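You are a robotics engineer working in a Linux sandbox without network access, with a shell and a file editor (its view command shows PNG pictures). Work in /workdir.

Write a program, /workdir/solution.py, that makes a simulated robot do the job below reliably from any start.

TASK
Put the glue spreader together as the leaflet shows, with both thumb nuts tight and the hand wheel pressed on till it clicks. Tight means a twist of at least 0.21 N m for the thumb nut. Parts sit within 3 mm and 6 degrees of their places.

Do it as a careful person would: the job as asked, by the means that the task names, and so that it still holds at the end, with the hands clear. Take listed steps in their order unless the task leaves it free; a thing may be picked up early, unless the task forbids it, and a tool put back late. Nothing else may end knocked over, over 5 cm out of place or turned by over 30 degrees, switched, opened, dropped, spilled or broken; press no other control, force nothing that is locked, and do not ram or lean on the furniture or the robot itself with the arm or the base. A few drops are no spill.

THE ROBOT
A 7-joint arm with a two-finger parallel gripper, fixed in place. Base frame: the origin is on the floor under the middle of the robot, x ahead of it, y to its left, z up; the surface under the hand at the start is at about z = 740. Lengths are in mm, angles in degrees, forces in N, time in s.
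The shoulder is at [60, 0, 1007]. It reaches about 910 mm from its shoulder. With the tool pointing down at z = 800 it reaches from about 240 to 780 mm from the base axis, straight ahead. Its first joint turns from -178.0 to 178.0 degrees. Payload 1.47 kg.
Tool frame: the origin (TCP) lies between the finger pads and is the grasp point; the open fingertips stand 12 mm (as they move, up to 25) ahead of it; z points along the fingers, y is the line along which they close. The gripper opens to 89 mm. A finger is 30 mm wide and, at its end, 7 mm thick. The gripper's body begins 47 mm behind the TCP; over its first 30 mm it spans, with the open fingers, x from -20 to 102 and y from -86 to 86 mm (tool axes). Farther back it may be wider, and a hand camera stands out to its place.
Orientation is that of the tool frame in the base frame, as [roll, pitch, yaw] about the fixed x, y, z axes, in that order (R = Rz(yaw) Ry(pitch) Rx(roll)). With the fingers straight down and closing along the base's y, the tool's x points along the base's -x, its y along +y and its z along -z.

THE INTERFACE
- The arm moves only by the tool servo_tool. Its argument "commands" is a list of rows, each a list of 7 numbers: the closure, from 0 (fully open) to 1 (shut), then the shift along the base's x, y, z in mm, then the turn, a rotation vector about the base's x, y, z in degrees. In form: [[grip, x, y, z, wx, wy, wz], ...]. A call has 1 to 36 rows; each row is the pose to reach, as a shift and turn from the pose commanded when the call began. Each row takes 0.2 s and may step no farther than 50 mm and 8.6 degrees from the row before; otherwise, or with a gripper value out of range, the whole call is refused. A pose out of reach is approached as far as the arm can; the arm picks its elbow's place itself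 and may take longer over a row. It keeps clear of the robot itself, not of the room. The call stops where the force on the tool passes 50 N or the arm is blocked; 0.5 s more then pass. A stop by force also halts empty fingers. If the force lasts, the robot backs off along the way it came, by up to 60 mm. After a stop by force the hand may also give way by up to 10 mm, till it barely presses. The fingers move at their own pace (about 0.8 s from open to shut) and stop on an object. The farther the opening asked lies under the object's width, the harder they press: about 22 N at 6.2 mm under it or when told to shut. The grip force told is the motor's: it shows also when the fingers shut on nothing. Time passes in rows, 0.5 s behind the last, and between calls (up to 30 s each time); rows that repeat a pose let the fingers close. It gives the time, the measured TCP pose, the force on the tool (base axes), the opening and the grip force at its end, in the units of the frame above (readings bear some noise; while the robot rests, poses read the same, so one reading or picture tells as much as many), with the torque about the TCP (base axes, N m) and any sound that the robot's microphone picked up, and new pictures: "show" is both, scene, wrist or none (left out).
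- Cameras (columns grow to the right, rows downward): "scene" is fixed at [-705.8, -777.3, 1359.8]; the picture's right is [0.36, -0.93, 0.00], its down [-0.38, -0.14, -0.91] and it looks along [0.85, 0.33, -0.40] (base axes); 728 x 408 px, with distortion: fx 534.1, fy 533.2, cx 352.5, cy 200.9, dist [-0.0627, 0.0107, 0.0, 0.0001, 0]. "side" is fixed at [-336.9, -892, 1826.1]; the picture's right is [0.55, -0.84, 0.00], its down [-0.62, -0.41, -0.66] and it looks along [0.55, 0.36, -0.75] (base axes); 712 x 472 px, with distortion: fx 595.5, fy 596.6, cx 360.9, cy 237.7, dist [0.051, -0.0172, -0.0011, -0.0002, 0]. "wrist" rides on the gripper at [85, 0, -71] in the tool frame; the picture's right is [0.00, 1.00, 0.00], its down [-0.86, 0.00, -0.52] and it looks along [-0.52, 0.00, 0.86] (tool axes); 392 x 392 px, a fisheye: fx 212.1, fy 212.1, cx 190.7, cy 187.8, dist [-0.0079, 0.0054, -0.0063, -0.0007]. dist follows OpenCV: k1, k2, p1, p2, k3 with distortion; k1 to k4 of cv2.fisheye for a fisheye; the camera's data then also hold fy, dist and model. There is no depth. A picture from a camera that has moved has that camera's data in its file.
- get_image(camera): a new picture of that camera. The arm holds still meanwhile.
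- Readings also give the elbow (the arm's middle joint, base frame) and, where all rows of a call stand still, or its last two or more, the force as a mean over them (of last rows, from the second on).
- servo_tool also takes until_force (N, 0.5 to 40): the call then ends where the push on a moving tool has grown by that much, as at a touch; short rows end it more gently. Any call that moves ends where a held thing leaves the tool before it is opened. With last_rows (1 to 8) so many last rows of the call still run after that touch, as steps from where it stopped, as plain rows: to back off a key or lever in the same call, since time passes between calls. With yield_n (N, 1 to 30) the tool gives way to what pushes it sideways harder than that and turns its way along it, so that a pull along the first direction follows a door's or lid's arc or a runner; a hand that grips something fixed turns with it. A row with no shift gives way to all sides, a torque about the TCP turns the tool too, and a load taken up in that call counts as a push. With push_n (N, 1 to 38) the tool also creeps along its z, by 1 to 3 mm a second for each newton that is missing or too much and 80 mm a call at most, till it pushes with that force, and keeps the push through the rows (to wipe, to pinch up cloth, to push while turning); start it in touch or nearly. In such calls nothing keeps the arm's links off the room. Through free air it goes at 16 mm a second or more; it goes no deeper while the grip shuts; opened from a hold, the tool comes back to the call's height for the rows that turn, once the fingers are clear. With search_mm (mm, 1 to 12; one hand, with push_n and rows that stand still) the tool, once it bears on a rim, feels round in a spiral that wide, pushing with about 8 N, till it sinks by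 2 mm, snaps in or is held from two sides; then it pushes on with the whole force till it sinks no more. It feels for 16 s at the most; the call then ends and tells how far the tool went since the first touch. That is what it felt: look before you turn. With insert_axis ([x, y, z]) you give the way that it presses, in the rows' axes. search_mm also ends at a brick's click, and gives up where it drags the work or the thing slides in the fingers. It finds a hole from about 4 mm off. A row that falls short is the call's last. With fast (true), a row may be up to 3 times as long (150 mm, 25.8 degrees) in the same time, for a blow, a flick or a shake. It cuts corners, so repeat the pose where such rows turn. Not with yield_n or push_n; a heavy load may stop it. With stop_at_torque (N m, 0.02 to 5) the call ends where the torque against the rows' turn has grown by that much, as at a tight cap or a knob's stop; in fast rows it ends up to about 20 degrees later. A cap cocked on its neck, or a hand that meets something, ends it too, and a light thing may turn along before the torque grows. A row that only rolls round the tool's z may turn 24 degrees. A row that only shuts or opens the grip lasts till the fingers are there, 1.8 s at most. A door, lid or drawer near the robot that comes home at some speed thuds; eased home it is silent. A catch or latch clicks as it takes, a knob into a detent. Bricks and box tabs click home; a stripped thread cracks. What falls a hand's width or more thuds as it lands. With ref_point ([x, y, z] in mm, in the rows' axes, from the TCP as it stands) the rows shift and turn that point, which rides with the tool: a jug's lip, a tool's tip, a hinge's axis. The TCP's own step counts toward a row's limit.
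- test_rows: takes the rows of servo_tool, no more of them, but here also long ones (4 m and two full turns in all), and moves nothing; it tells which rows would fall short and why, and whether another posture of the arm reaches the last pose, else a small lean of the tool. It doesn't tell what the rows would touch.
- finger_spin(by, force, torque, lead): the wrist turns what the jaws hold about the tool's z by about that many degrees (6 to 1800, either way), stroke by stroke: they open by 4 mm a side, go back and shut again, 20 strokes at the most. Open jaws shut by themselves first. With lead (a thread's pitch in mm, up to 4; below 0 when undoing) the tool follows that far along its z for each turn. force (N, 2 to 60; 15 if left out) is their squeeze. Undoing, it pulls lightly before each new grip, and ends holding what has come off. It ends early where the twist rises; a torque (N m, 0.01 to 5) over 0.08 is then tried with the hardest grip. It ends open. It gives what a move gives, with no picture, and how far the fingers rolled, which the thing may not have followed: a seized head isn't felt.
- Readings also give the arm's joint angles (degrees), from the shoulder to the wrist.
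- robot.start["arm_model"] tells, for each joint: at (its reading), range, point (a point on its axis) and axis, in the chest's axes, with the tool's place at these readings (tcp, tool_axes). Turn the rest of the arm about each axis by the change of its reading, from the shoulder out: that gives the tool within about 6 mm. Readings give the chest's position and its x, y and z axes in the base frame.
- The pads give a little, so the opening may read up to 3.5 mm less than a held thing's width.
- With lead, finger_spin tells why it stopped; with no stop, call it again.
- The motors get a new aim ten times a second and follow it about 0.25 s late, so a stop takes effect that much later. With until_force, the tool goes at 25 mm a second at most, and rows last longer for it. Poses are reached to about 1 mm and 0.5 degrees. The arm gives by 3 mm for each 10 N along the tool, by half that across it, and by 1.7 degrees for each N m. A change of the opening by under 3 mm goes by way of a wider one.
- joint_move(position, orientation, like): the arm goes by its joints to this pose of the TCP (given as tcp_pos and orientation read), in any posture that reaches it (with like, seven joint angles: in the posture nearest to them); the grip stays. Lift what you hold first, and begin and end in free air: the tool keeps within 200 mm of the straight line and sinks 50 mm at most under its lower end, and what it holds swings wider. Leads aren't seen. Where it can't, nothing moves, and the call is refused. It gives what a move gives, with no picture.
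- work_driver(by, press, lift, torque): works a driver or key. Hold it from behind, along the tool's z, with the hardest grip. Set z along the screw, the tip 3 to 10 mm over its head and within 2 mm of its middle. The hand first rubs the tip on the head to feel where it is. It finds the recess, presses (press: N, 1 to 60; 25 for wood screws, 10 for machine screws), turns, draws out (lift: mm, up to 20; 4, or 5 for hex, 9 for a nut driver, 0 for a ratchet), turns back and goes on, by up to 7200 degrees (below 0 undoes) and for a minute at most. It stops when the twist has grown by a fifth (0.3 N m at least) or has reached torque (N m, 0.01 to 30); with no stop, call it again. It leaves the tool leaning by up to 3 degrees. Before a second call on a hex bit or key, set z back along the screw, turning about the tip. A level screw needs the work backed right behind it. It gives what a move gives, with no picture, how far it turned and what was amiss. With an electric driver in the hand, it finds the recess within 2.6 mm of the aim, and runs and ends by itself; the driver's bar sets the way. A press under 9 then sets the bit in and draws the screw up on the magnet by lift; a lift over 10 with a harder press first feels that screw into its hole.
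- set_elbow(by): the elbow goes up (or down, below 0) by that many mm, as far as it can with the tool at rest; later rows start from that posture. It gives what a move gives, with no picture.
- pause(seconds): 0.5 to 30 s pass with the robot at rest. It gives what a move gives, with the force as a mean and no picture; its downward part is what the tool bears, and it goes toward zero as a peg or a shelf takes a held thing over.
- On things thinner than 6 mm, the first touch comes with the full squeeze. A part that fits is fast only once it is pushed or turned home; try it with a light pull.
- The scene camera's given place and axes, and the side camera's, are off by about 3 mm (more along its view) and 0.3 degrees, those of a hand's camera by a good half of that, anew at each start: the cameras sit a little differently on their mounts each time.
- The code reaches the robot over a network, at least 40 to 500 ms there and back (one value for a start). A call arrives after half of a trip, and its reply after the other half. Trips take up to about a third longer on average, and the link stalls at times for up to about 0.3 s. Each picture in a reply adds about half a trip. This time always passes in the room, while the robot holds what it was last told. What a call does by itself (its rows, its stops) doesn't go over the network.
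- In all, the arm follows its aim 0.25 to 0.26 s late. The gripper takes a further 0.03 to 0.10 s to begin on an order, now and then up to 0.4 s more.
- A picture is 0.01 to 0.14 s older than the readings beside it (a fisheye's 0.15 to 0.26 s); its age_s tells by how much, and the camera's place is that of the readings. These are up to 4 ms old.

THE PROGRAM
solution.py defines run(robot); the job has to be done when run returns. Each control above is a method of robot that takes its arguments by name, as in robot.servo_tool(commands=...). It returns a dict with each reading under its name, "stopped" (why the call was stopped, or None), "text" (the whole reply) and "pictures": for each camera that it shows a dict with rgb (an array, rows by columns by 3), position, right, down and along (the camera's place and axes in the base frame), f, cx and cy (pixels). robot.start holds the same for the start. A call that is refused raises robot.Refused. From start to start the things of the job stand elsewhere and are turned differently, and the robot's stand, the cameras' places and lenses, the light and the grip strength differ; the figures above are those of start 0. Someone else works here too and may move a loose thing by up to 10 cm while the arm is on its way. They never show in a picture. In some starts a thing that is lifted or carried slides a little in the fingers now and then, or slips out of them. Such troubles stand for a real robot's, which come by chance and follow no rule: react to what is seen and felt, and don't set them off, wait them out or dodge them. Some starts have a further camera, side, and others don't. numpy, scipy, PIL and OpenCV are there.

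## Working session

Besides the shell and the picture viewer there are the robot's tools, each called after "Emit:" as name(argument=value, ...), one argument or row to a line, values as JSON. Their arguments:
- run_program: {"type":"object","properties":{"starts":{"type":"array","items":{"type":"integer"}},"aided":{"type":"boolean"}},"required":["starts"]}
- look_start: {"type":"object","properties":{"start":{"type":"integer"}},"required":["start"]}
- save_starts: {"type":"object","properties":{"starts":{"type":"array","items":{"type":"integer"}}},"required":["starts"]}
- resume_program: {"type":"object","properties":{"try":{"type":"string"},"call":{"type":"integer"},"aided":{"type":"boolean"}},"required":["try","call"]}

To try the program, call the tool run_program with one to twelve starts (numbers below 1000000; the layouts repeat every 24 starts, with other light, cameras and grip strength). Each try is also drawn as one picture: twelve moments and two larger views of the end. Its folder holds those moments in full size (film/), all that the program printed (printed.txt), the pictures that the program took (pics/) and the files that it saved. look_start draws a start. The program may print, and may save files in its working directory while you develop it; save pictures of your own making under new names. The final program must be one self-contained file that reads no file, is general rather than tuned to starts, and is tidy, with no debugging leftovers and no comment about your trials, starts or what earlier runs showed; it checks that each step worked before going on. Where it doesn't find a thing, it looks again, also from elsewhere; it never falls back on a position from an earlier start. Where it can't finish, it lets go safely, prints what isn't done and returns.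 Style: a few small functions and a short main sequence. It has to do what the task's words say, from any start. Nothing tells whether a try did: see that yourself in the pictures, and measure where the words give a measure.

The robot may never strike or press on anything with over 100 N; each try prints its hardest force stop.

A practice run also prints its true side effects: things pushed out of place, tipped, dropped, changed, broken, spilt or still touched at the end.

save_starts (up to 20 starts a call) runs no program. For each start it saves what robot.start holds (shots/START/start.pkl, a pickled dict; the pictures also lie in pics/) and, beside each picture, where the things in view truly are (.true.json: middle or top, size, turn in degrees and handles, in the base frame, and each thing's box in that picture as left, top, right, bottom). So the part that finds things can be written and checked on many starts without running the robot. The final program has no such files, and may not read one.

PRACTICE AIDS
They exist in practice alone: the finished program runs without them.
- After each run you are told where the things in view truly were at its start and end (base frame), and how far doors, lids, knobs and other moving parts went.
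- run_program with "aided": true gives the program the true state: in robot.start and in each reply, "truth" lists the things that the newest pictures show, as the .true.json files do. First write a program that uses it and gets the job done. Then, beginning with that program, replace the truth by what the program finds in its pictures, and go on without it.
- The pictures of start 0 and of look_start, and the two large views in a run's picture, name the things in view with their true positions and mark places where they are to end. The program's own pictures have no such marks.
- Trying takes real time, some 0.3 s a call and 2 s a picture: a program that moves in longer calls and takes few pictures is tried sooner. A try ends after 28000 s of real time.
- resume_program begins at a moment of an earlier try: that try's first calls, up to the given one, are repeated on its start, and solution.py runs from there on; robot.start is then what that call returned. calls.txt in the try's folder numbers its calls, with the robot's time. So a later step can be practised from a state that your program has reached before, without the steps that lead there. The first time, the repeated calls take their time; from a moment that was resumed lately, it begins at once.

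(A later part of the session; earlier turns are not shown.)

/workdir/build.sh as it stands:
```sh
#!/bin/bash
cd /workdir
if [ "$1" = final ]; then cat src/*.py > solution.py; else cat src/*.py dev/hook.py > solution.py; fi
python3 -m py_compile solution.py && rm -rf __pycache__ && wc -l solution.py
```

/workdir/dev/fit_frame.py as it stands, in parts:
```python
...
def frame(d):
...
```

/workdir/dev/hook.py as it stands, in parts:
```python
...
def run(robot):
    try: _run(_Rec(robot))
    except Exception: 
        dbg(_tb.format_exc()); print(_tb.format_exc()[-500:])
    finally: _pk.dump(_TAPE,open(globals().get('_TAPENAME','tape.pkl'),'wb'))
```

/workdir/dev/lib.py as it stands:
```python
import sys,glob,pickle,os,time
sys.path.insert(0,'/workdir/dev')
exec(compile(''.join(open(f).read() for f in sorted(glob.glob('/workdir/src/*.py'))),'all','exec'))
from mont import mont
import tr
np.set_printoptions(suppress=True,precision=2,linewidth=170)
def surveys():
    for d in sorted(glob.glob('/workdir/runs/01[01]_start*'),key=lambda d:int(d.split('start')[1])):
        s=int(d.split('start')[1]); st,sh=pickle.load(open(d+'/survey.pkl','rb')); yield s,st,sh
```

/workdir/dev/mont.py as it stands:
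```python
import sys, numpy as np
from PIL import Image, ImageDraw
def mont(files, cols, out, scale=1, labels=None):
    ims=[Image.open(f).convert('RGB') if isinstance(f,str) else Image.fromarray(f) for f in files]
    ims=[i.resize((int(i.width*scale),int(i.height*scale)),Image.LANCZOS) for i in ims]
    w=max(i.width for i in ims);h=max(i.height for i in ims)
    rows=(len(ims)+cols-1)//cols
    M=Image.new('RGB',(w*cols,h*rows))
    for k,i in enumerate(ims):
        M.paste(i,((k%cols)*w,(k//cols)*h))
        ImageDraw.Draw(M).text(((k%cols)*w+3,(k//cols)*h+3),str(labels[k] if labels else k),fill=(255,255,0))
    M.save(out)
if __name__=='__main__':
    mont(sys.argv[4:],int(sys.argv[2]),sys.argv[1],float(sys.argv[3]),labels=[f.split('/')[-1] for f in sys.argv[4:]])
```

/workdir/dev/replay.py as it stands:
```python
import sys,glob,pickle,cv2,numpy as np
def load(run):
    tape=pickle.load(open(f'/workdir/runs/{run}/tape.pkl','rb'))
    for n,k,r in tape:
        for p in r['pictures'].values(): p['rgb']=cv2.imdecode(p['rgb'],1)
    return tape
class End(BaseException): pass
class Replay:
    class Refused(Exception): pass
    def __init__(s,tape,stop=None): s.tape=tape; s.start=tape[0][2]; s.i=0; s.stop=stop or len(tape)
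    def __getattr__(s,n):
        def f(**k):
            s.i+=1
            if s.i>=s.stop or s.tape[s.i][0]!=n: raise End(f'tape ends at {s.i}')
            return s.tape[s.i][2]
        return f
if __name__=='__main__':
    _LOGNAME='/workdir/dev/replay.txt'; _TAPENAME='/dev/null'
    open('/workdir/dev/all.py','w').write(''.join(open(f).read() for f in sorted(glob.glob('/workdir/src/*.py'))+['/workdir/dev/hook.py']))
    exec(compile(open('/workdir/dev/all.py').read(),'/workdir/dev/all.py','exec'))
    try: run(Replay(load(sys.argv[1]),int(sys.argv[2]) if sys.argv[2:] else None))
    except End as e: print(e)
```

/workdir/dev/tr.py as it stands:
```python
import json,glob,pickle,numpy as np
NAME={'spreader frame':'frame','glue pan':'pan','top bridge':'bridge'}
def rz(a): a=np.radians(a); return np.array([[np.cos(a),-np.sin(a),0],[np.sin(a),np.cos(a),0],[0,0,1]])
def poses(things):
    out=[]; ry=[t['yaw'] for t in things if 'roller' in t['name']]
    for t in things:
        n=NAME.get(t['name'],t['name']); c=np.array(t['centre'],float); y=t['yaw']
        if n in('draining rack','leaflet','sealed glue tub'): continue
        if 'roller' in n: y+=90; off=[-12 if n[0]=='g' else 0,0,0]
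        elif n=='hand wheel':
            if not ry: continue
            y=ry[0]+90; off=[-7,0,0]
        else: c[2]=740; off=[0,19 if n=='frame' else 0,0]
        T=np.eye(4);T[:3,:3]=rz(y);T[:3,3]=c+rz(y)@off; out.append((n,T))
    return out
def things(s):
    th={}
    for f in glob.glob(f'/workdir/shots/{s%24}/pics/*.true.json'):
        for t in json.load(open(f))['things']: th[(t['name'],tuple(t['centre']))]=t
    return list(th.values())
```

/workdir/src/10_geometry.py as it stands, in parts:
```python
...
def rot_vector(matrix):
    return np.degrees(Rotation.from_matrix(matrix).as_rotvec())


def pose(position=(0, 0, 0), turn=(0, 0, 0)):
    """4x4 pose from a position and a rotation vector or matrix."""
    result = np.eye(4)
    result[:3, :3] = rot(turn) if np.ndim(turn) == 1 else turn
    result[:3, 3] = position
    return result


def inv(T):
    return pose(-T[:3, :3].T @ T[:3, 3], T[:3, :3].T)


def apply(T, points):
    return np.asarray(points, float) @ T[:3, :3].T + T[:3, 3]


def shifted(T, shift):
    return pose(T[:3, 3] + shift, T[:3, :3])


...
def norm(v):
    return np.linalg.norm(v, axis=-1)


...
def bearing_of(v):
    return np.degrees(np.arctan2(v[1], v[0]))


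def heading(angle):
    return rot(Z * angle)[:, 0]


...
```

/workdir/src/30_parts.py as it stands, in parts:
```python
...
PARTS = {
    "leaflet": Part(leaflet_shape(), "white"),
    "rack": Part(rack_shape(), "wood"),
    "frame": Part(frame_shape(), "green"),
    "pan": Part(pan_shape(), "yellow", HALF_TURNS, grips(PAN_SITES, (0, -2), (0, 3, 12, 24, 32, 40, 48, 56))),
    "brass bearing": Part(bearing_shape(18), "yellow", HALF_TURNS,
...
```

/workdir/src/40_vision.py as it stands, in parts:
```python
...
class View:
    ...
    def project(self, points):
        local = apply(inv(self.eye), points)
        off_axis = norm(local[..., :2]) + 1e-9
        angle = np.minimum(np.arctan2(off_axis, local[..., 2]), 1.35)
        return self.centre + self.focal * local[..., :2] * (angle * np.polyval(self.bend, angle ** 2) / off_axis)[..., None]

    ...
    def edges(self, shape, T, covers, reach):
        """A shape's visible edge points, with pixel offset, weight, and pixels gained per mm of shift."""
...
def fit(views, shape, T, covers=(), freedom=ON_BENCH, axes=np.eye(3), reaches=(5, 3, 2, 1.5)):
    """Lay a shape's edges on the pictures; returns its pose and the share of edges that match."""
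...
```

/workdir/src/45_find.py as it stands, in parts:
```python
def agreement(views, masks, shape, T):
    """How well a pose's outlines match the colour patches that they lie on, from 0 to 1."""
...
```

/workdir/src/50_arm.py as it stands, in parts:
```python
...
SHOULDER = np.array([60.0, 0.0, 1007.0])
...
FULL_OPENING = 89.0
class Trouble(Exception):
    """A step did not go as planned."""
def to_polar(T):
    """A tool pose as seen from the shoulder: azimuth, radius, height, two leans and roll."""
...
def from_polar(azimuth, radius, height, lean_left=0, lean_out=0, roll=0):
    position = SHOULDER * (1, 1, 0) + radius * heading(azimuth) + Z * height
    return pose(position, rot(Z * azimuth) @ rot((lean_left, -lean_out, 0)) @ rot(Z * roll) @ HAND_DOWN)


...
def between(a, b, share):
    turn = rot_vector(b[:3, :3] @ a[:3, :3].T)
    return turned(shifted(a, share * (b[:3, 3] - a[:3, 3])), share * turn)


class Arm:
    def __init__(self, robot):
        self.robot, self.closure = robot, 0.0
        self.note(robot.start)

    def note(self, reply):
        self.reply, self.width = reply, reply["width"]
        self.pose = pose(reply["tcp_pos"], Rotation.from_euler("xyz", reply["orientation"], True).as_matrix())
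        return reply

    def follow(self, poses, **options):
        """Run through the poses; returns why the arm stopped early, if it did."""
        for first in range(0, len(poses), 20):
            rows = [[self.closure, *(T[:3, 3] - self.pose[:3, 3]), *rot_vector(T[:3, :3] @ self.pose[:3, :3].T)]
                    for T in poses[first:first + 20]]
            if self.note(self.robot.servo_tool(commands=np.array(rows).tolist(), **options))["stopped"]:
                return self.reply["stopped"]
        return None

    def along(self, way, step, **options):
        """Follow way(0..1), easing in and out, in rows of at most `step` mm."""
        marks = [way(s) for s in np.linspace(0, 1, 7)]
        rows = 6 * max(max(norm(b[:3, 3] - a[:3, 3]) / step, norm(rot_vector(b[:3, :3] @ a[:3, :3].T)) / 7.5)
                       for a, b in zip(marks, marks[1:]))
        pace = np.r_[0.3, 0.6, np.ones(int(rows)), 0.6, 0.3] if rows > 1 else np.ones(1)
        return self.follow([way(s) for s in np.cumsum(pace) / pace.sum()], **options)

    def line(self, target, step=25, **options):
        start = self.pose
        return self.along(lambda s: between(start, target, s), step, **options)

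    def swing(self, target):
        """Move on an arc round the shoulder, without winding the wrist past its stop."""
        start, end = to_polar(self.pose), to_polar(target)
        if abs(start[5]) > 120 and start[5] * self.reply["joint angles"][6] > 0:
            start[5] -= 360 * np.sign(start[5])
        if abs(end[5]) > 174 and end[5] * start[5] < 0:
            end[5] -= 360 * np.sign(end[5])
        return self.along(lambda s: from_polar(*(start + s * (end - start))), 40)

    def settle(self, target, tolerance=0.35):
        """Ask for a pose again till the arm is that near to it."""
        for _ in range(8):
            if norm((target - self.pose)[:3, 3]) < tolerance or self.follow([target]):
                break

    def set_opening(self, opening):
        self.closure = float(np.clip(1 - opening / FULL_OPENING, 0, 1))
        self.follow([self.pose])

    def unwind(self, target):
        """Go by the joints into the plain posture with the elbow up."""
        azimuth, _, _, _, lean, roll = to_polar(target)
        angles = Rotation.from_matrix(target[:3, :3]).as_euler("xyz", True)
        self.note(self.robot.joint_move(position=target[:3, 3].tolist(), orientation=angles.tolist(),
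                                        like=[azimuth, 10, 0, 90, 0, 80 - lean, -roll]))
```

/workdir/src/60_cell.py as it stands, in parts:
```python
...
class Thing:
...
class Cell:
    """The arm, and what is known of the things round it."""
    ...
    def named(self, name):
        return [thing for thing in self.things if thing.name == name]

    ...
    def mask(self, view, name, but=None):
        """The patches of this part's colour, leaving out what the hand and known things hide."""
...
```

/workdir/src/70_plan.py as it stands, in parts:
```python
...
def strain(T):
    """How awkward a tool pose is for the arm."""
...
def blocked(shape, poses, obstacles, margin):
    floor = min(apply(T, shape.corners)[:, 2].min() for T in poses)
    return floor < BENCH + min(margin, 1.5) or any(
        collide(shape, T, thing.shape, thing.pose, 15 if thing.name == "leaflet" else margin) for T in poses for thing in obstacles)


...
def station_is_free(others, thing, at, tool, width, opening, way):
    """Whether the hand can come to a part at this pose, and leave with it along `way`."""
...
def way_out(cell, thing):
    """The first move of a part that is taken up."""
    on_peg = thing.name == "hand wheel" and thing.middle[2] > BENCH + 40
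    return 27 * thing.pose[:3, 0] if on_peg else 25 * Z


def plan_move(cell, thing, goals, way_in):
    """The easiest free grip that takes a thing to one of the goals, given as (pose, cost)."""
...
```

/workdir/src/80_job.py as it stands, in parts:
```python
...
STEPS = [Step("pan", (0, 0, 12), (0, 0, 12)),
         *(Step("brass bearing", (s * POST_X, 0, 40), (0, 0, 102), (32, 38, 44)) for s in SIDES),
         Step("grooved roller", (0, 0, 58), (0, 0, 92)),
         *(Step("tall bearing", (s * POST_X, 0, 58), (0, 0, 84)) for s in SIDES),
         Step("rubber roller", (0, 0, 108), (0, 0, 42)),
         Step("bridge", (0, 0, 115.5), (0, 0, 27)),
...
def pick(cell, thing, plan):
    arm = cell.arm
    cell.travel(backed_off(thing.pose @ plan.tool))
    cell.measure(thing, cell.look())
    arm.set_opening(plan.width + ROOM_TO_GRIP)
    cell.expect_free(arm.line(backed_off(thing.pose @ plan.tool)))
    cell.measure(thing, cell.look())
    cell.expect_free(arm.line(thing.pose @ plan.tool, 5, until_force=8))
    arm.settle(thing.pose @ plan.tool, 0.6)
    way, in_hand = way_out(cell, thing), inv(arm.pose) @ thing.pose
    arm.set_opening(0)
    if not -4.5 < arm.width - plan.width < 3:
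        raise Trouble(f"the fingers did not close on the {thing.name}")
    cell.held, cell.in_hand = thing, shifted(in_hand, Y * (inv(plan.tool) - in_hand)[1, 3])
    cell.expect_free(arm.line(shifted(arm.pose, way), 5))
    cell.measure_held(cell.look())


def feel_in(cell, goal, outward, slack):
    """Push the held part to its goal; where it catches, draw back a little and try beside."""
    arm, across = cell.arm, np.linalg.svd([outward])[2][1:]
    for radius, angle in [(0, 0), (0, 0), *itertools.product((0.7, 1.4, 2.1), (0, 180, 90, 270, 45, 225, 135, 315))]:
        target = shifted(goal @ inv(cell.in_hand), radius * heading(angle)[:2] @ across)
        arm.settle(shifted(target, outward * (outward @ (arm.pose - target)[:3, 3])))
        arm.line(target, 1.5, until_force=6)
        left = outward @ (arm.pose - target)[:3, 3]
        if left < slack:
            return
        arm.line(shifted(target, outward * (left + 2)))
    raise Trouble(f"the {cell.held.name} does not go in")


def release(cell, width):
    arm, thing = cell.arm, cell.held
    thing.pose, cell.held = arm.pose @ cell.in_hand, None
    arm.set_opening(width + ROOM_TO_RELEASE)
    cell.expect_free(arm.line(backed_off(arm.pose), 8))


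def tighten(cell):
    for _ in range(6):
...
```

View /workdir/dev/m.png

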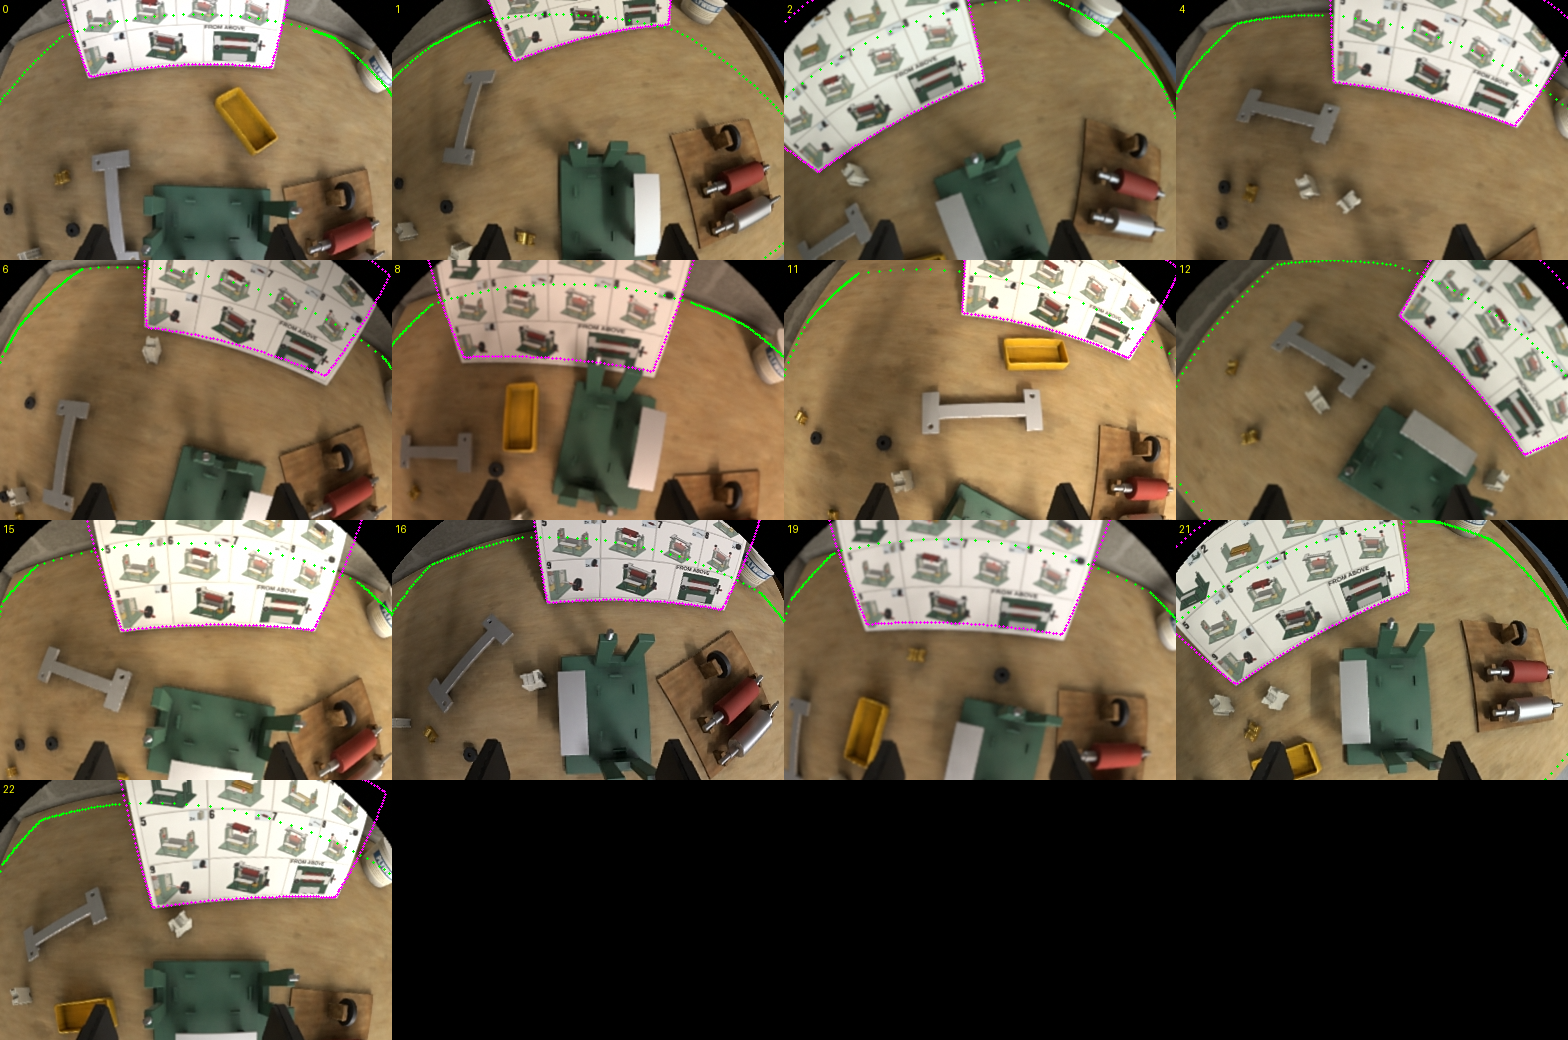

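```bash
cd /workdir && python3 - <<'E'
def sub(f,a,b):
    s=open(f).read(); assert s.count(a)==1,(f,a,s.count(a)); open(f,'w').write(s.replace(a,b))
s=open('src/50_arm.py').read()
a=s.index('class Arm:')
s=s[:a]+'''class Arm:
    def __init__(self, robot):
        self.robot, self.closure = robot, 0.0
        self.note(robot.start)

    def note(self, reply, aim=None):
        """Take in the readings; the measured pose scatters round the commanded one, which rows count from."""
        self.reply, self.width = reply, reply["width"]
        self.pose = pose(reply["tcp_pos"], Rotation.from_euler("xyz", reply["orientation"], True).as_matrix())
        self.aim = self.pose if aim is None or reply["stopped"] else between(aim, self.pose, 0.2)
        return reply

    def follow(self, poses, **options):
        """Run through the poses; returns why the arm stopped early, if it did."""
        for first in range(0, len(poses), 36):
            chunk = poses[first:first + 36]
            rows = [[self.closure, *(T - self.aim)[:3, 3], *rot_vector(T[:3, :3] @ self.aim[:3, :3].T)] for T in chunk]
            if self.note(self.robot.servo_tool(commands=np.array(rows).tolist(), **options), chunk[-1])["stopped"]:
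                return self.reply["stopped"]
        return None

    def along(self, way, step, **options):
        """Follow way(0..1), easing in and out, in rows of at most `step` mm."""
        marks = [way(s) for s in np.linspace(0, 1, 7)]
        rows = 6 * max(max(norm(b[:3, 3] - a[:3, 3]) / step, norm(rot_vector(b[:3, :3] @ a[:3, :3].T)) / 7.5)
                       for a, b in zip(marks, marks[1:]))
        pace = np.r_[0.3, 0.6, np.ones(int(rows)), 0.6, 0.3] if rows > 1 else np.ones(1)
        return self.follow([way(s) for s in np.cumsum(pace) / pace.sum()], **options)

    def line(self, target, step=25, **options):
        start = self.aim
        return self.along(lambda s: between(start, target, s), step, **options)

    def swing(self, target):
        """Move on an arc round the shoulder, without winding the wrist past its stop."""
        start, end = to_polar(self.aim), to_polar(target)
        if abs(start[5]) > 120 and start[5] * self.reply["joint angles"][6] > 0:
            start[5] -= 360 * np.sign(start[5])
        if abs(end[5]) > 174 and end[5] * start[5] < 0:
            end[5] -= 360 * np.sign(end[5])
        return self.along(lambda s: from_polar(*(start + s * (end - start))), 40)

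    def set_opening(self, opening):
        self.closure = float(np.clip(1 - opening / FULL_OPENING, 0, 1))
        self.follow([self.aim])

    def unwind(self, target):
        """Go by the joints into the plain posture with the elbow up."""
        azimuth, _, _, _, lean, roll = to_polar(target)
        angles = Rotation.from_matrix(target[:3, :3]).as_euler("xyz", True)
        self.note(self.robot.joint_move(position=target[:3, 3].tolist(), orientation=angles.tolist(),
                                        like=[azimuth, 10, 0, 90, 0, 80 - lean, -roll]), target)
'''
open('src/50_arm.py','w').write(s)
sub('src/80_job.py','''    arm.settle(thing.pose @ plan.tool, 0.6)\n''','')
s=open('src/80_job.py').read()
a=s.index('def feel_in'); b=s.index('def release')
s=s[:a]+'''def feel_in(cell, goal, outward, slack):
    """Push the held part to its goal; where it catches at the entry, draw back a little and try beside."""
    arm, across = cell.arm, np.linalg.svd([outward])[2][1:]
    target = goal @ inv(cell.in_hand)
    left = lambda: outward @ (arm.pose - target)[:3, 3]
    entry = left()
    for radius, angle in [(0, 0), (0, 0), *itertools.product((0.7, 1.4, 2.1), (0, 180, 90, 270, 45, 225, 135, 315))]:
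        beside = shifted(target, radius * heading(angle)[:2] @ across)
        arm.line(shifted(beside, outward * min(entry, left() + 2.5)))
        arm.line(shifted(beside, outward * max(0, entry - 12)), 1.2, until_force=5)
        if left() < max(slack, entry - 10):
            break
    else:
        raise Trouble(f"the {cell.held.name} does not go in")
    for _ in range(5):
        if left() < slack or not arm.line(shifted(arm.pose, -outward * left()), 2.5, until_force=8):
            break
    if left() > slack:
        raise Trouble(f"the {cell.held.name} sticks on its way in")


'''+s[b:]
open('src/80_job.py','w').write(s)
sub('src/70_plan.py','15 if thing.name','18 if thing.name')
E
./build.sh
```

```text
1033 solution.py
```

Emit:
run_program(
  starts=[15],
  aided=true,
)

```text
start 15: the program ran to its end; ended at 737 s after 287 calls; force stops 0; side effects: none; picture: runs/014_start15/film.png
truly, at the start (base frame, mm): spreader frame middle [622.0, -9.0, 819.0], turned -98.0 degrees; glue pan middle [481.0, 169.0, 756.0], turned -177.0 degrees; brass bearing middle [496.0, 464.0, 749.0], turned 17.0 degrees; tall bearing middle [301.0, 288.0, 765.0], turned 63.0 degrees; brass bearing middle [433.0, 495.0, 749.0], turned 103.0 degrees; tall bearing middle [446.0, 254.0, 765.0], turned -97.0 degrees; grooved roller middle [537.0, -358.0, 779.0], turned -154.0 degrees; rubber roller middle [604.0, -312.0, 779.0], turned -154.0 degrees; top bridge middle [725.0, 252.0, 755.0], turned -107.0 degrees; thumb nut middle [570.0, 424.0, 748.0], turned 158.0 degrees; thumb nut middle [586.0, 319.0, 748.0], turned 90.0 degrees; hand wheel middle [679.0, -275.0, 787.0], turned 133.0 degrees
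truly, at the end (base frame, mm): spreader frame middle [622.0, -9.0, 819.0], turned -98.0 degrees; glue pan middle [641.0, -11.0, 769.0], turned -98.0 degrees; brass bearing middle [653.0, 78.0, 789.0], turned -98.0 degrees; tall bearing middle [629.0, -101.0, 823.0], turned 83.0 degrees; brass bearing middle [629.0, -101.0, 789.0], turned 82.0 degrees; tall bearing middle [653.0, 78.0, 823.0], turned -98.0 degrees; grooved roller middle [640.0, -22.0, 798.0], turned 173.0 degrees; rubber roller middle [641.0, -12.0, 848.0], turned -8.0 degrees; top bridge middle [641.0, -12.0, 870.0], turned -97.0 degrees; thumb nut middle [628.0, 81.0, 894.0], turned 36.0 degrees; thumb nut middle [838.0, -146.0, 748.0], turned 6.0 degrees; hand wheel middle [625.0, -138.0, 798.0], turned 173.0 degrees; draining rack middle [607.0, -310.0, 771.0], turned -64.0 degrees; leaflet middle [939.0, -16.0, 873.0], turned -85.0 degrees
```

```bash
cd /workdir && awk '/fit_part Step\(name=.bridge/{p=1} p' runs/014_start15/log.txt | cut -c1-330 | grep -v "picture$" | sed -n '18,140p' | grep -v "servo [0-9]*r g[01].[0-9]* d\[[^]]*\]  -> .*w [0-9.]*$"
```

```text
  fit[measure_held] ['bridge'] match 0.80 moved [ 0.2  -0.08  0.73] [-0.08 -0.03 -0.08] at [640.19 -10.94 926.46] 82.5
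  fit[measure_frame] ['frame'] match 0.57 moved [-1.64 -0.05 -0.  ] [0.   0.   0.14] at [640.45 -10.14 740.  ] -97.4
  fit[measure_held] ['bridge'] match 0.79 moved [-0.31  0.06 -0.04] [-0.06 -0.    0.04] at [640.39 -10.35 882.22] 82.6
  fit[measure_frame] ['frame'] match 0.58 moved [ 1.86 -0.29  0.  ] [ 0.    0.   -0.06] at [639.92 -11.95 740.  ] -97.4
>> feel_in 2.5
   #200 t=407 servo 14r g1.00 d[0.0, 0.1, -12.0] {'until_force': 5} -> [640.8, -12.1, 912.2] F [1.1, 0.1, -1.0] w 23.8
   #201 t=410 servo 10r g1.00 d[0.5, -0.2, -15.3] {'until_force': 8} -> [640.8, -11.7, 897.2] F [0.0, 0.2, -0.7] w 23.8
>> release 23
   #202 t=411 servo 1r g0.65 d[0.0, 0.0, 0.0]  -> [640.4, -12.4, 897.1] F [0.9, -0.3, 0.2] w 31.2 mean force: [-0.1, -0.08, -0.35]
  fit[measure_frame] ['frame'] match 0.55 moved [-0.11  0.03 -0.  ] [ 0.    0.   -0.12] at [639.96 -11.85 740.  ] -97.6
>> fit_part Step(name='thumb nut', seat=(90.3, 25.0, 145.5), entry=(0, 0, 16), drops=(0,))
>> plan_move thumb nut
  plan tool [ 0.    0.   30.75] x [0. 1. 0.] w 28.5 pick [ 31. 615. 771.  -0.   0.  50.] place [-10. 602. 916.  -0.  -0.   2.]
>> pick thumb nut
  fit[measure] ['thumb nut'] match 0.68 moved [-0.15 -0.11  0.  ] [ 0.   -0.    0.77] at [585.78 319.39 740.  ] -8.0
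   #208 t=420 servo 1r g0.54 d[0.0, 0.0, 0.0]  -> [585.4, 318.0, 951.4] F [0.1, 0.1, -0.8] w 40.3 mean force: [-0.08, -0.04, 0.06]
  fit[measure] ['thumb nut'] match 0.68 moved [ 0.45 -0.31  0.  ] [ 0.   -0.   -8.27] at [586.18 319.02 740.  ] -16.3
   #211 t=427 servo 13r g0.54 d[0.3, -0.8, -45.2] {'until_force': 8} -> [586.1, 319.0, 769.5] F [0.4, -1.4, -0.7] w 40.3
   #212 t=428 servo 1r g1.00 d[0.0, 0.0, 0.0]  -> [586.0, 319.2, 769.6] F [0.0, -0.3, -0.1] w 28.6 mean force: [-0.2, 0.21, -0.1]
  fit[measure_held] ['thumb nut'] match 0.56 moved [-0.18  0.78 -0.03] [ 1.68 -0.03  0.  ] at [585.71 319.52 765.07] -16.3
  fit[measure_held] ['thumb nut'] match 0.63 moved [-0.01 -0.42 -0.33] [ 0.07  0.01 -0.  ] at [ 654.1  -106.26  924.63] -97.5
  fit[measure_frame] ['frame'] match 0.60 moved [-0.5   1.42  0.  ] [-0.   -0.    0.55] at [641.43 -11.54 740.  ] -97.0
  fit[measure_held] ['thumb nut'] match 0.65 moved [-0.02 -0.09 -0.19] [ 0.24  0.01 -0.  ] at [ 655.46 -104.23  900.34] -96.9
  fit[measure_frame] ['frame'] match 0.50 moved [0.12 1.84 0.  ] [-0.   -0.    0.93] at [643.25 -11.89 740.  ] -96.1
>> feel_in 12.5
   #222 t=445 servo 14r g1.00 d[0.1, -0.1, -12.0] {'until_force': 5} -> [658.8, -104.4, 927.2] F [0.7, 0.2, 1.0] w 28.6 stopped in row 9: TOUCH
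>> tighten
   #223 t=465 finge  {'by': 1080, 'force': 15, 'torque': 0.3, 'lead': 1.25} -> [659.2, -103.7, 924.8] F [-0.1, -0.7, 0.0] w 0.0 mean force: [0.08, 0.3, -0.05] heard: thud fingers rolled: 180.0 strokes: 2 stopped: the grip shut on nothing
>> release 28.5
   #224 t=467 servo 1r g0.59 d[0.0, 0.0, 0.0]  -> [659.2, -103.7, 924.8] F [0.1, -0.2, -0.1] w 35.9 mean force: [0.02, -0.01, 0.15]
  fit[measure_frame] ['frame'] match 0.57 moved [-0.16 -1.76  0.  ] [-0.  -0.  -0.9] at [641.52 -11.54 740.  ] -97.0
>> fit_part Step(name='thumb nut', seat=(-90.3, -25.0, 145.5), entry=(0, 0, 16), drops=(0,))
>> plan_move thumb nut
  plan tool [ 0.    0.   30.75] x [0. 1. 0.] w 28.5 pick [ 40. 664. 771.  -0.   0.  41.] place [  8. 573. 916.  -0.  -0. -15.]
>> pick thumb nut
  fit[measure] ['thumb nut'] match 0.71 moved [-0.55 -0.28  0.  ] [ 0.   -0.    1.36] at [569.46 424.18 740.  ] -8.2
   #230 t=478 servo 1r g0.54 d[0.0, 0.0, 0.0]  -> [569.7, 424.7, 949.7] F [-0.4, 0.3, -1.1] w 40.6 mean force: [-0.14, 0.21, 0.28]
  fit[measure] ['thumb nut'] match 0.51 moved [ 0.78 -0.23 -0.  ] [ 0.   -0.    7.31] at [570.2  423.85 740.  ] -0.9
   #233 t=484 servo 13r g0.54 d[1.0, -0.1, -45.0] {'until_force': 8} -> [569.8, 423.9, 770.8] F [-0.1, 0.2, -0.3] w 40.6
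   #234 t=485 servo 1r g1.00 d[0.0, 0.0, 0.0]  -> [569.7, 423.9, 770.6] F [0.3, 0.6, 0.8] w 28.0 mean force: [0.03, 0.08, -0.05]
  fit[measure_held] ['thumb nut'] match 0.42 moved [0.01 0.37 0.49] [ 0.24 -0.01  0.  ] at [569.62 424.78 765.09] -0.9
  fit[measure_held] ['thumb nut'] match 0.42 moved [-0.12  0.09  0.28] [0.49 0.02 0.  ] at [627.86  80.77 924.48] -96.7
  fit[measure_frame] ['frame'] match 0.63 moved [ 0.06 -1.06  0.  ] [-0.    0.   -0.49] at [640.46 -11.47 740.  ] -97.5
  fit[measure_held] ['thumb nut'] match 0.46 moved [ 0.14  0.02 -0.18] [ 0.29  0.04 -0.  ] at [627.95  81.11 901.2 ] -97.7
  fit[measure_frame] ['frame'] match 0.62 moved [0.43 0.73 0.  ] [ 0.    0.   -0.02] at [641.14 -11.99 740.  ] -97.5
>> feel_in 12.5
   #245 t=504 servo 14r g1.00 d[-0.1, -0.1, -12.1] {'until_force': 5} -> [628.6, 80.6, 923.6] F [0.4, 0.7, 0.3] w 28.0 stopped in row 11: TOUCH
>> tighten
   #246 t=567 finge  {'by': 1080, 'force': 15, 'torque': 0.3, 'lead': 1.25} -> [628.0, 80.6, 919.6] F [1.1, -0.5, -0.3] w 42.1 mean force: [-0.14, -0.12, -0.07] fingers rolled: 1050.0 strokes: 7
   #247 t=627 finge  {'by': 1080, 'force': 15, 'torque': 0.3, 'lead': 1.25} -> [628.6, 81.1, 917.0] F [-1.5, 0.2, -0.5] w 42.1 mean force: [-0.35, 0.02, -0.06] fingers rolled: 900.0 strokes: 6
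   #248 t=661 finge  {'by': 1080, 'force': 15, 'torque': 0.3, 'lead': 1.25} -> [628.1, 80.8, 916.9] F [0.4, -0.5, 0.6] w 42.1 mean force: [-0.04, -0.02, -0.1] fingers rolled: 222.0 strokes: 4 stopped: the twist at the wrist rose to the torque asked for
>> release 28.5
   #249 t=662 servo 1r g0.59 d[0.0, 0.0, 0.0]  -> [628.1, 80.8, 916.9] F [-0.3, -0.1, -0.1] w 36.1 mean force: [0.23, 0.02, -0.38]
  fit[measure_frame] ['frame'] match 0.56 moved [ 0.42 -0.8   0.  ] [-0.    0.   -0.07] at [640.29 -12.31 740.  ] -97.6
>> fit_part Step(name='hand wheel', seat=(122, 0, 58), entry=(23, 0, 0), drops=(0,))
>> plan_move hand wheel
  plan tool [11.97 -5.46  9.45] x [ 0.94  0.17 -0.3 ] w 56 pick [-25. 678. 796.  35.   2. -34.] place [-14. 581. 809.  20.  -2. -83.]
>> pick hand wheel
  fit[measure] ['hand wheel'] match 0.81 moved [ 0.16  0.13 -0.  ] [ 0.   -0.    0.26] at [ 676.52 -268.76  787.  ] -64.1
   #255 t=674 servo 1r g0.24 d[0.0, 0.0, 0.0]  -> [663.8, -304.2, 957.7] F [-0.4, 0.3, 0.5] w 67.9 mean force: [-0.06, -0.07, -0.05]
  fit[measure] ['hand wheel'] match 0.77 moved [ 0.65 -0.62 -0.  ] [-0.    0.   -0.28] at [ 676.24 -269.61  787.  ] -64.4
   #258 t=680 servo 12r g0.24 d[11.9, 22.0, -36.5] {'until_force': 8} -> [676.5, -283.3, 797.2] F [0.2, 0.3, 0.3] w 67.9
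   #259 t=682 servo 1r g1.00 d[0.0, 0.0, 0.0]  -> [676.4, -283.6, 797.9] F [-0.8, -0.2, 1.9] w 53.5 mean force: [-0.24, 0.06, 1.18]
  fit[measure_held] ['hand wheel'] match 0.72 moved [-0.52  0.9  -0.81] [ 0.01 -0.83 -0.48] at [ 687.49 -292.77  786.  ] -64.9
  fit[measure_held] ['hand wheel'] match 0.72 moved [-0.22 -0.21 -0.1 ] [-0.02  0.17  0.13] at [ 621.25 -156.01  953.23] -97.5
  fit[measure_frame] ['frame'] match 0.68 moved [-4.19 -0.39  0.  ] [0.   0.   0.24] at [640.45  -8.11 740.  ] -97.3
  fit[measure_held] ['hand wheel'] match 0.72 moved [ 0.22 -0.2   0.02] [-0.02  0.05  0.03] at [ 621.74 -152.68  798.27] -97.4
  fit[measure_frame] ['frame'] match 0.51 moved [-1.43 -1.85  0.  ] [0.   0.   1.57] at [638.8   -6.46 740.  ] -95.7
>> feel_in 12
   #270 t=702 servo 14r g1.00 d[1.3, 11.9, -0.1] {'until_force': 5} -> [623.6, -160.7, 811.0] F [0.3, -0.2, -1.0] w 53.5 stopped in row 9: TOUCH
   #272 t=706 servo 13r g1.00 d[1.0, 10.9, 0.1] {'until_force': 5} -> [622.9, -161.1, 810.1] F [-1.0, -1.4, -0.8] w 53.5 stopped in row 10: TOUCH
   #274 t=709 servo 13r g1.00 d[1.1, 11.3, 0.1] {'until_force': 5} -> [623.4, -161.1, 810.7] F [-0.1, -1.7, 0.8] w 53.5 stopped in row 9: TOUCH
   #276 t=712 servo 13r g1.00 d[1.1, 11.2, 0.1] {'until_force': 5} -> [623.2, -161.0, 810.8] F [-0.3, 0.0, 0.2] w 53.5 stopped in row 9: TOUCH
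   #278 t=716 servo 13r g1.00 d[0.9, 11.3, -0.1] {'until_force': 5} -> [623.5, -161.2, 810.7] F [0.6, -0.9, -0.1] w 53.5 stopped in row 9: TOUCH
   #280 t=720 servo 13r g1.00 d[0.9, 11.4, -0.1] {'until_force': 5} -> [624.0, -161.1, 810.6] F [0.0, -0.7, -0.5] w 53.4 stopped in row 10: TOUCH
   #282 t=724 servo 13r g1.00 d[1.3, 11.1, 0.2] {'until_force': 5} -> [623.2, -152.2, 809.9] F [-0.9, 0.1, -0.1] w 53.4
>> press_on
   #283 t=730 servo 27r g1.00 d[2.2, 16.2, -0.3] {'until_force': 30} -> [624.3, -144.5, 810.4] F [-0.9, -9.7, -1.9] w 53.4 heard: snap
>> release 56
   #284 t=732 servo 1r g0.28 d[0.0, 0.0, 0.0]  -> [624.2, -144.4, 810.3] F [0.0, -0.5, 0.1] w 63.8 mean force: [-0.04, -0.3, -0.27]
```

View /workdir/runs/014_start15/film.png

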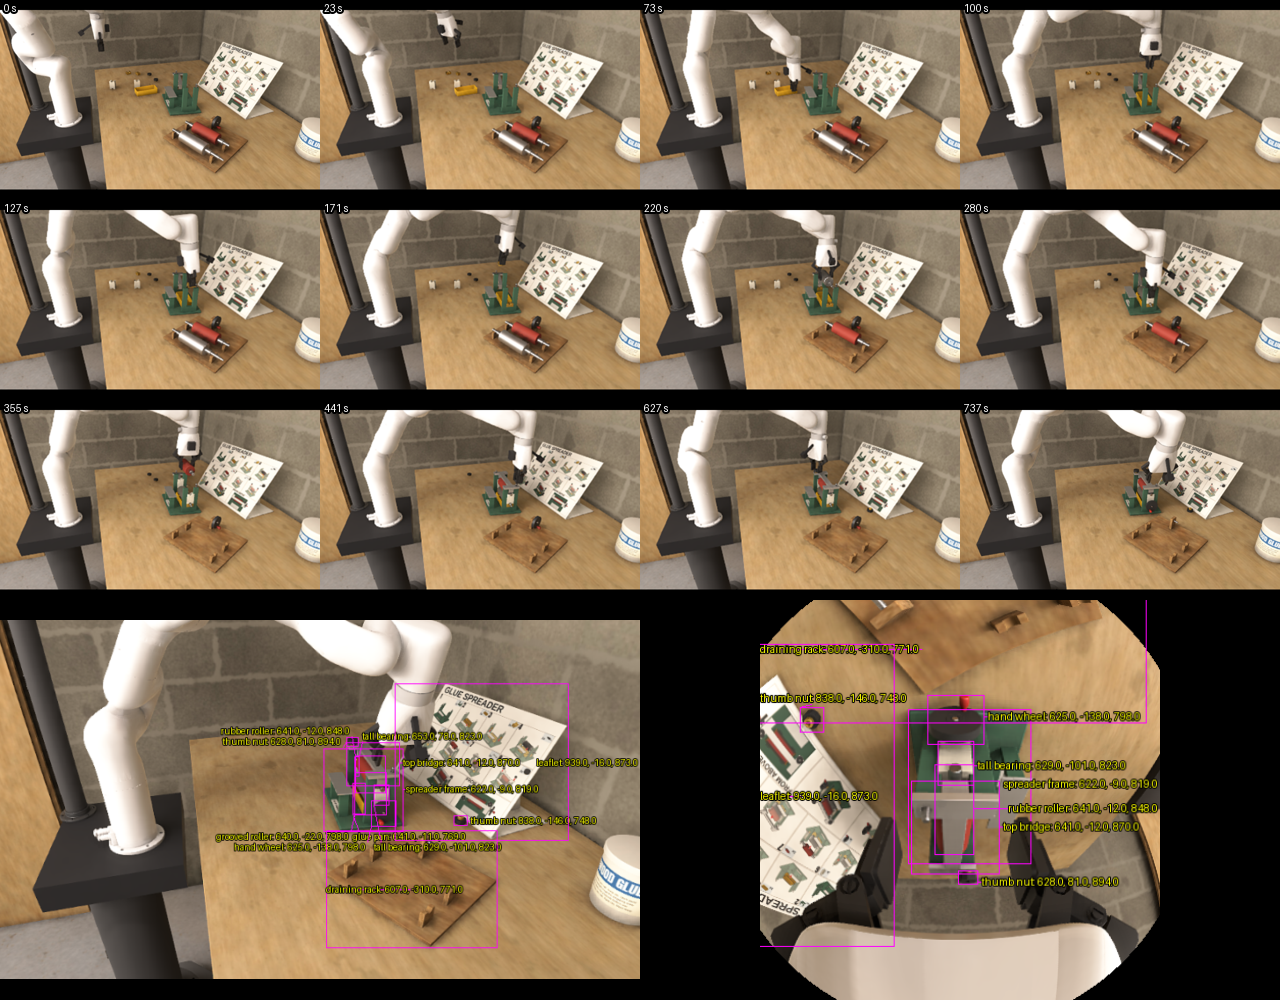

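```bash
cd /workdir && export OMP_NUM_THREADS=1 OPENBLAS_NUM_THREADS=1 && cat > dev/t6.py <<'E'
exec(open('/workdir/dev/lib.py').read())
import replay
tape=replay.load('014_start15')
rng=np.random.default_rng(0)
_mf=Cell.measure_frame; F=[None]
def mf(self,view):
    if F[0] is None: F[0]=self.frame.pose.copy()
    T0=F[0]; cov=[(t.shape,T0@inv(self.frame.pose)@t.pose if t.fitted else t.pose) for t in self.things if t is not self.frame]
    f=lambda T:fit([view],self.frame.shape,T,cov,np.array([.01]*6),reaches=(1.5,))[1]
    m=self.mask(view,'frame',self.frame)
    U,mm=fit([view],self.frame.shape,T0,cov,reaches=(2,1.5))
    print('%.2f'%f(T0),*['%d: %.2f'%(d,max(f(shifted(T0,d*heading(a))) for a in range(0,360,45))) for d in (2,4,10,30)],'agree %.2f'%agreement([view],[m],self.frame.shape,T0),*['%.2f'%max(agreement([view],[m],self.frame.shape,shifted(T0,d*heading(a))) for a in range(0,360,45)) for d in (4,10,30)],'short',(U-T0)[:2,3],'%.2f'%(bearing_of(U[:3,0])-bearing_of(T0[:3,0])))
    _mf(self,view)
Cell.measure_frame=mf
try: run(replay.Replay(tape))
except replay.End as e: print(e)
E
python3 dev/t6.py
```

```text
0.36 2: 0.30 4: 0.28 10: 0.20 30: 0.18 agree 0.70 0.70 0.66 0.63 short [-0.71 -0.08] -0.15
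0.24 2: 0.30 4: 0.21 10: 0.13 30: 0.15 agree 0.70 0.69 0.65 0.49 short [ 0.35 -0.49] 0.02
0.39 2: 0.27 4: 0.25 10: 0.18 30: 0.14 agree 0.61 0.60 0.56 0.45 short [-0.01 -0.15] 0.03
0.56 2: 0.46 4: 0.29 10: 0.26 30: 0.20 agree 0.65 0.65 0.62 0.48 short [ 0.15 -0.53] -0.01
0.58 2: 0.38 4: 0.28 10: 0.22 30: 0.17 agree 0.65 0.65 0.61 0.51 short [-0.19  0.37] -0.20
0.54 2: 0.39 4: 0.30 10: 0.22 30: 0.16 agree 0.70 0.69 0.62 0.50 short [-0.13  0.36] -0.16
0.61 2: 0.42 4: 0.35 10: 0.26 30: 0.17 agree 0.56 0.55 0.52 0.42 short [-0.24  0.1 ] 0.18
0.53 2: 0.44 4: 0.34 10: 0.27 30: 0.21 agree 0.56 0.56 0.53 0.40 short [ 0.02 -0.63] 0.04
0.47 2: 0.37 4: 0.30 10: 0.21 30: 0.17 agree 0.58 0.58 0.54 0.39 short [-0.39 -0.45] 0.17
0.57 2: 0.38 4: 0.29 10: 0.19 30: 0.19 agree 0.43 0.44 0.43 0.36 short [-0.46 -0.07] 0.15
0.54 2: 0.28 4: 0.25 10: 0.21 30: 0.13 agree 0.48 0.47 0.42 0.40 short [-0.11 -0.29] -0.05
0.35 2: 0.33 4: 0.26 10: 0.18 30: 0.11 agree 0.63 0.62 0.58 0.52 short [-0.25 -0.74] -0.12
0.50 2: 0.45 4: 0.33 10: 0.26 30: 0.20 agree 0.63 0.63 0.60 0.46 short [-0.78  0.24] 0.09
0.60 2: 0.39 4: 0.34 10: 0.25 30: 0.23 agree 0.63 0.63 0.61 0.47 short [0.06 0.2 ] -0.06
0.63 2: 0.45 4: 0.34 10: 0.26 30: 0.18 agree 0.68 0.67 0.62 0.46 short [-0.25  0.16] -0.11
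0.55 2: 0.44 4: 0.39 10: 0.25 30: 0.22 agree 0.52 0.52 0.50 0.41 short [-0.1  -0.34] 0.18
0.61 2: 0.40 4: 0.32 10: 0.28 30: 0.19 agree 0.51 0.51 0.48 0.40 short [ 0.03 -0.3 ] 0.01
0.56 2: 0.42 4: 0.30 10: 0.22 30: 0.20 agree 0.53 0.53 0.49 0.39 short [ 0.21 -0.31] 0.03
0.37 2: 0.37 4: 0.28 10: 0.21 30: 0.10 agree 0.49 0.50 0.48 0.42 short [-0.26 -0.8 ] -0.05
0.56 2: 0.37 4: 0.29 10: 0.19 30: 0.10 agree 0.45 0.45 0.42 0.38 short [-0.18 -0.15] 0.06
0.54 2: 0.40 4: 0.32 10: 0.19 30: 0.14 agree 0.53 0.52 0.49 0.45 short [-0.3  -0.22] 0.10
0.49 2: 0.51 4: 0.42 10: 0.31 30: 0.28 agree 0.38 0.39 0.39 0.37 short [-0.17  1.33] 0.24
0.45 2: 0.41 4: 0.39 10: 0.32 30: 0.12 agree 0.41 0.41 0.41 0.40 short [-0.7  -0.44] 0.21
0.44 2: 0.40 4: 0.37 10: 0.30 30: 0.14 agree 0.45 0.46 0.45 0.43 short [-0.65 -0.26] 0.09
0.53 2: 0.42 4: 0.37 10: 0.27 30: 0.16 agree 0.70 0.72 0.67 0.46 short [0.53 0.1 ] 0.44
0.52 2: 0.42 4: 0.36 10: 0.27 30: 0.18 agree 0.79 0.81 0.74 0.51 short [-0.18  0.68] -0.37
0.56 2: 0.44 4: 0.37 10: 0.26 30: 0.16 agree 0.68 0.70 0.64 0.44 short [0.29 0.2 ] 0.32
0.62 2: 0.41 4: 0.33 10: 0.29 30: 0.16 agree 0.43 0.43 0.40 0.35 short [-0.14  0.01] 0.15
0.51 2: 0.40 4: 0.38 10: 0.28 30: 0.18 agree 0.49 0.48 0.46 0.39 short [ 0.45 -0.5 ] 0.13
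0.55 2: 0.46 4: 0.34 10: 0.26 30: 0.20 agree 0.47 0.45 0.41 0.34 short [-0.27 -0.63] 0.05
0.52 2: 0.54 4: 0.58 10: 0.27 30: 0.23 agree 0.72 0.75 0.73 0.56 short [0.19 0.02] -0.22
0.31 2: 0.56 4: 0.38 10: 0.34 30: 0.21 agree 0.70 0.78 0.85 0.52 short [ 0.51 -2.1 ] -0.25
0.42 2: 0.44 4: 0.41 10: 0.26 30: 0.14 agree 0.82 0.87 0.85 0.65 short [-0.03 -0.87] -0.03
```

```bash
cd /workdir && export OMP_NUM_THREADS=1 OPENBLAS_NUM_THREADS=1 && cat > dev/lay.py <<'E'
exec(open('/workdir/dev/lib.py').read())
class R: pass
def layout(s):
    r=R(); r.start=pickle.load(open(f'/workdir/shots/{s}/start.pkl','rb')); cell=Cell(r); th=tr.things(s)
    cell.things=[Thing(n,T) for n,T in tr.poses(th)]
    cell.frame=cell.named('frame')[0]
    cell.things.append(Thing('rack',shifted(cell.named('rubber roller')[0].pose,-39*Z)))
    if os.path.exists(f'dev/cell{s}.pkl'):
        c=pickle.load(open(f'dev/cell{s}.pkl','rb')); cell.bench=c[-1]
        cell.things+=[Thing(n,T) for n,T in c[:-1] if n=='leaflet']
    return cell
if __name__=='__main__' and 'lay' in sys.argv[0]:
  for s in map(int,sys.argv[1:]):
    cell=layout(s); frame=cell.frame; out=[]; t0=time.time()
    for step in STEPS:
        thing = min((t for t in cell.named(step.name) if not t.fitted), key=lambda t: norm((t.middle - SHOULDER)[:2]))
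        entry = np.add(step.seat, step.entry)
        goals = [(frame.pose @ pose(step.seat + Z * drop), drop / 10) for drop in step.drops]
        way=lambda goal: apply(frame.pose, entry) - goal[:3, 3]
        plan = plan_move(cell, thing, goals, way)
        if not plan:
            others=[t for t in cell.things if t is not thing]; part=PARTS[thing.name]
            pk=any(strain(thing.pose@tw@g.tool)<np.inf and station_is_free(others,thing,thing.pose,tw@g.tool,g.width,g.width+12,way_out(cell,thing)) for g in part.grips for tw in part.twins)
            pl=any(strain(G@g.tool)<np.inf and station_is_free(others,thing,G,g.tool,g.width,g.width+8,way(G)) for g in part.grips for G,_ in goals)
            out.append('%s@%d[%s%s]'%(step.name[:4],to_polar(thing.pose)[1],'' if pk else 'NOPICK','' if pl else 'NOPLACE'))
        thing.pose,thing.fitted=frame.pose@pose(step.seat),True
    print(s,'L' if cell.named('leaflet') else '-','posts',[round(to_polar(frame.pose@pose((x,0,0)))[1]) for x in (90,-90)],*out,'%.0fs'%(time.time()-t0),flush=True)
E
(python3 dev/lay.py $(seq 0 11) > dev/o1.txt &  python3 dev/lay.py $(seq 12 23) > dev/o2.txt; wait); cat dev/o1.txt dev/o2.txt
```

```text
0 L posts [566, 563] 8s
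1 L posts [659, 479] hand@772[NOPLACE] 7s
2 L posts [488, 649] 8s
3 - posts [649, 627] 8s
4 L posts [254, 434] 8s
5 - posts [383, 376] 8s
6 L posts [592, 417] hand@663[NOPLACE] 8s
7 - posts [439, 298] bras@842[NOPICK] 7s
8 L posts [713, 536] thum@548[NOPLACE] hand@594[NOPLACE] 8s
9 - posts [512, 511] 7s
10 - posts [350, 473] 7s
11 L posts [418, 494] pan@807[] 8s
12 L posts [600, 524] bras@853[NOPICK] 10s
13 - posts [547, 663] 7s
14 - posts [468, 464] tall@770[] 7s
15 L posts [577, 598] 8s
16 L posts [519, 697] thum@566[NOPLACE] hand@742[] 8s
17 - posts [518, 464] pan@809[] 8s
18 - posts [379, 386] 7s
19 L posts [422, 601] 9s
20 - posts [322, 502] 8s
21 L posts [536, 714] bras@606[NOPLACE] tall@682[NOPLACE] thum@500[NOPLACE] hand@840[] 8s
22 L posts [583, 573] 7s
23 - posts [575, 603] 7s
```

```bash
cd /workdir && export OMP_NUM_THREADS=1 OPENBLAS_NUM_THREADS=1 && cat >> dev/lib.py <<'E'
def overlay(view,items,k=2,covers=()):
    im=cv2.resize((view.light**(1/2.2)*255).astype(np.uint8),None,fx=k,fy=k,interpolation=cv2.INTER_CUBIC)
    for shape,T in items:
        pts=view.edges(shape,T,[c for c in list(items)+list(covers) if c[1] is not T],1.5)[0]
        for p in (view.project(pts)+.5)*k-.5: cv2.circle(im,tuple(int(round(x*8)) for x in p),4,(255,0,255),-1,cv2.LINE_AA,3)
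    return im
E
cat > dev/t6.py <<'E'
exec(open('/workdir/dev/lib.py').read())
import replay
tape=replay.load('014_start15')
_mf=Cell.measure_frame; F=[None]; V=[]
def mf(self,view):
    if F[0] is None: F[0]=self.frame.pose.copy()
    T0=F[0]; cov=[(t.shape,T0@inv(self.frame.pose)@t.pose if t.fitted else t.pose) for t in self.things if t is not self.frame and (t.fitted or t is self.held)]
    V.append((view,[(self.frame.shape,T0)]+cov))
    _mf(self,view)
Cell.measure_frame=mf
try: run(replay.Replay(tape))
except replay.End as e: print(e)
mont([overlay(*V[i])[:600] for i in (-3,-2,25,1)],2,'dev/m.png')
E
python3 dev/t6.py
```

```text
(no output)
```

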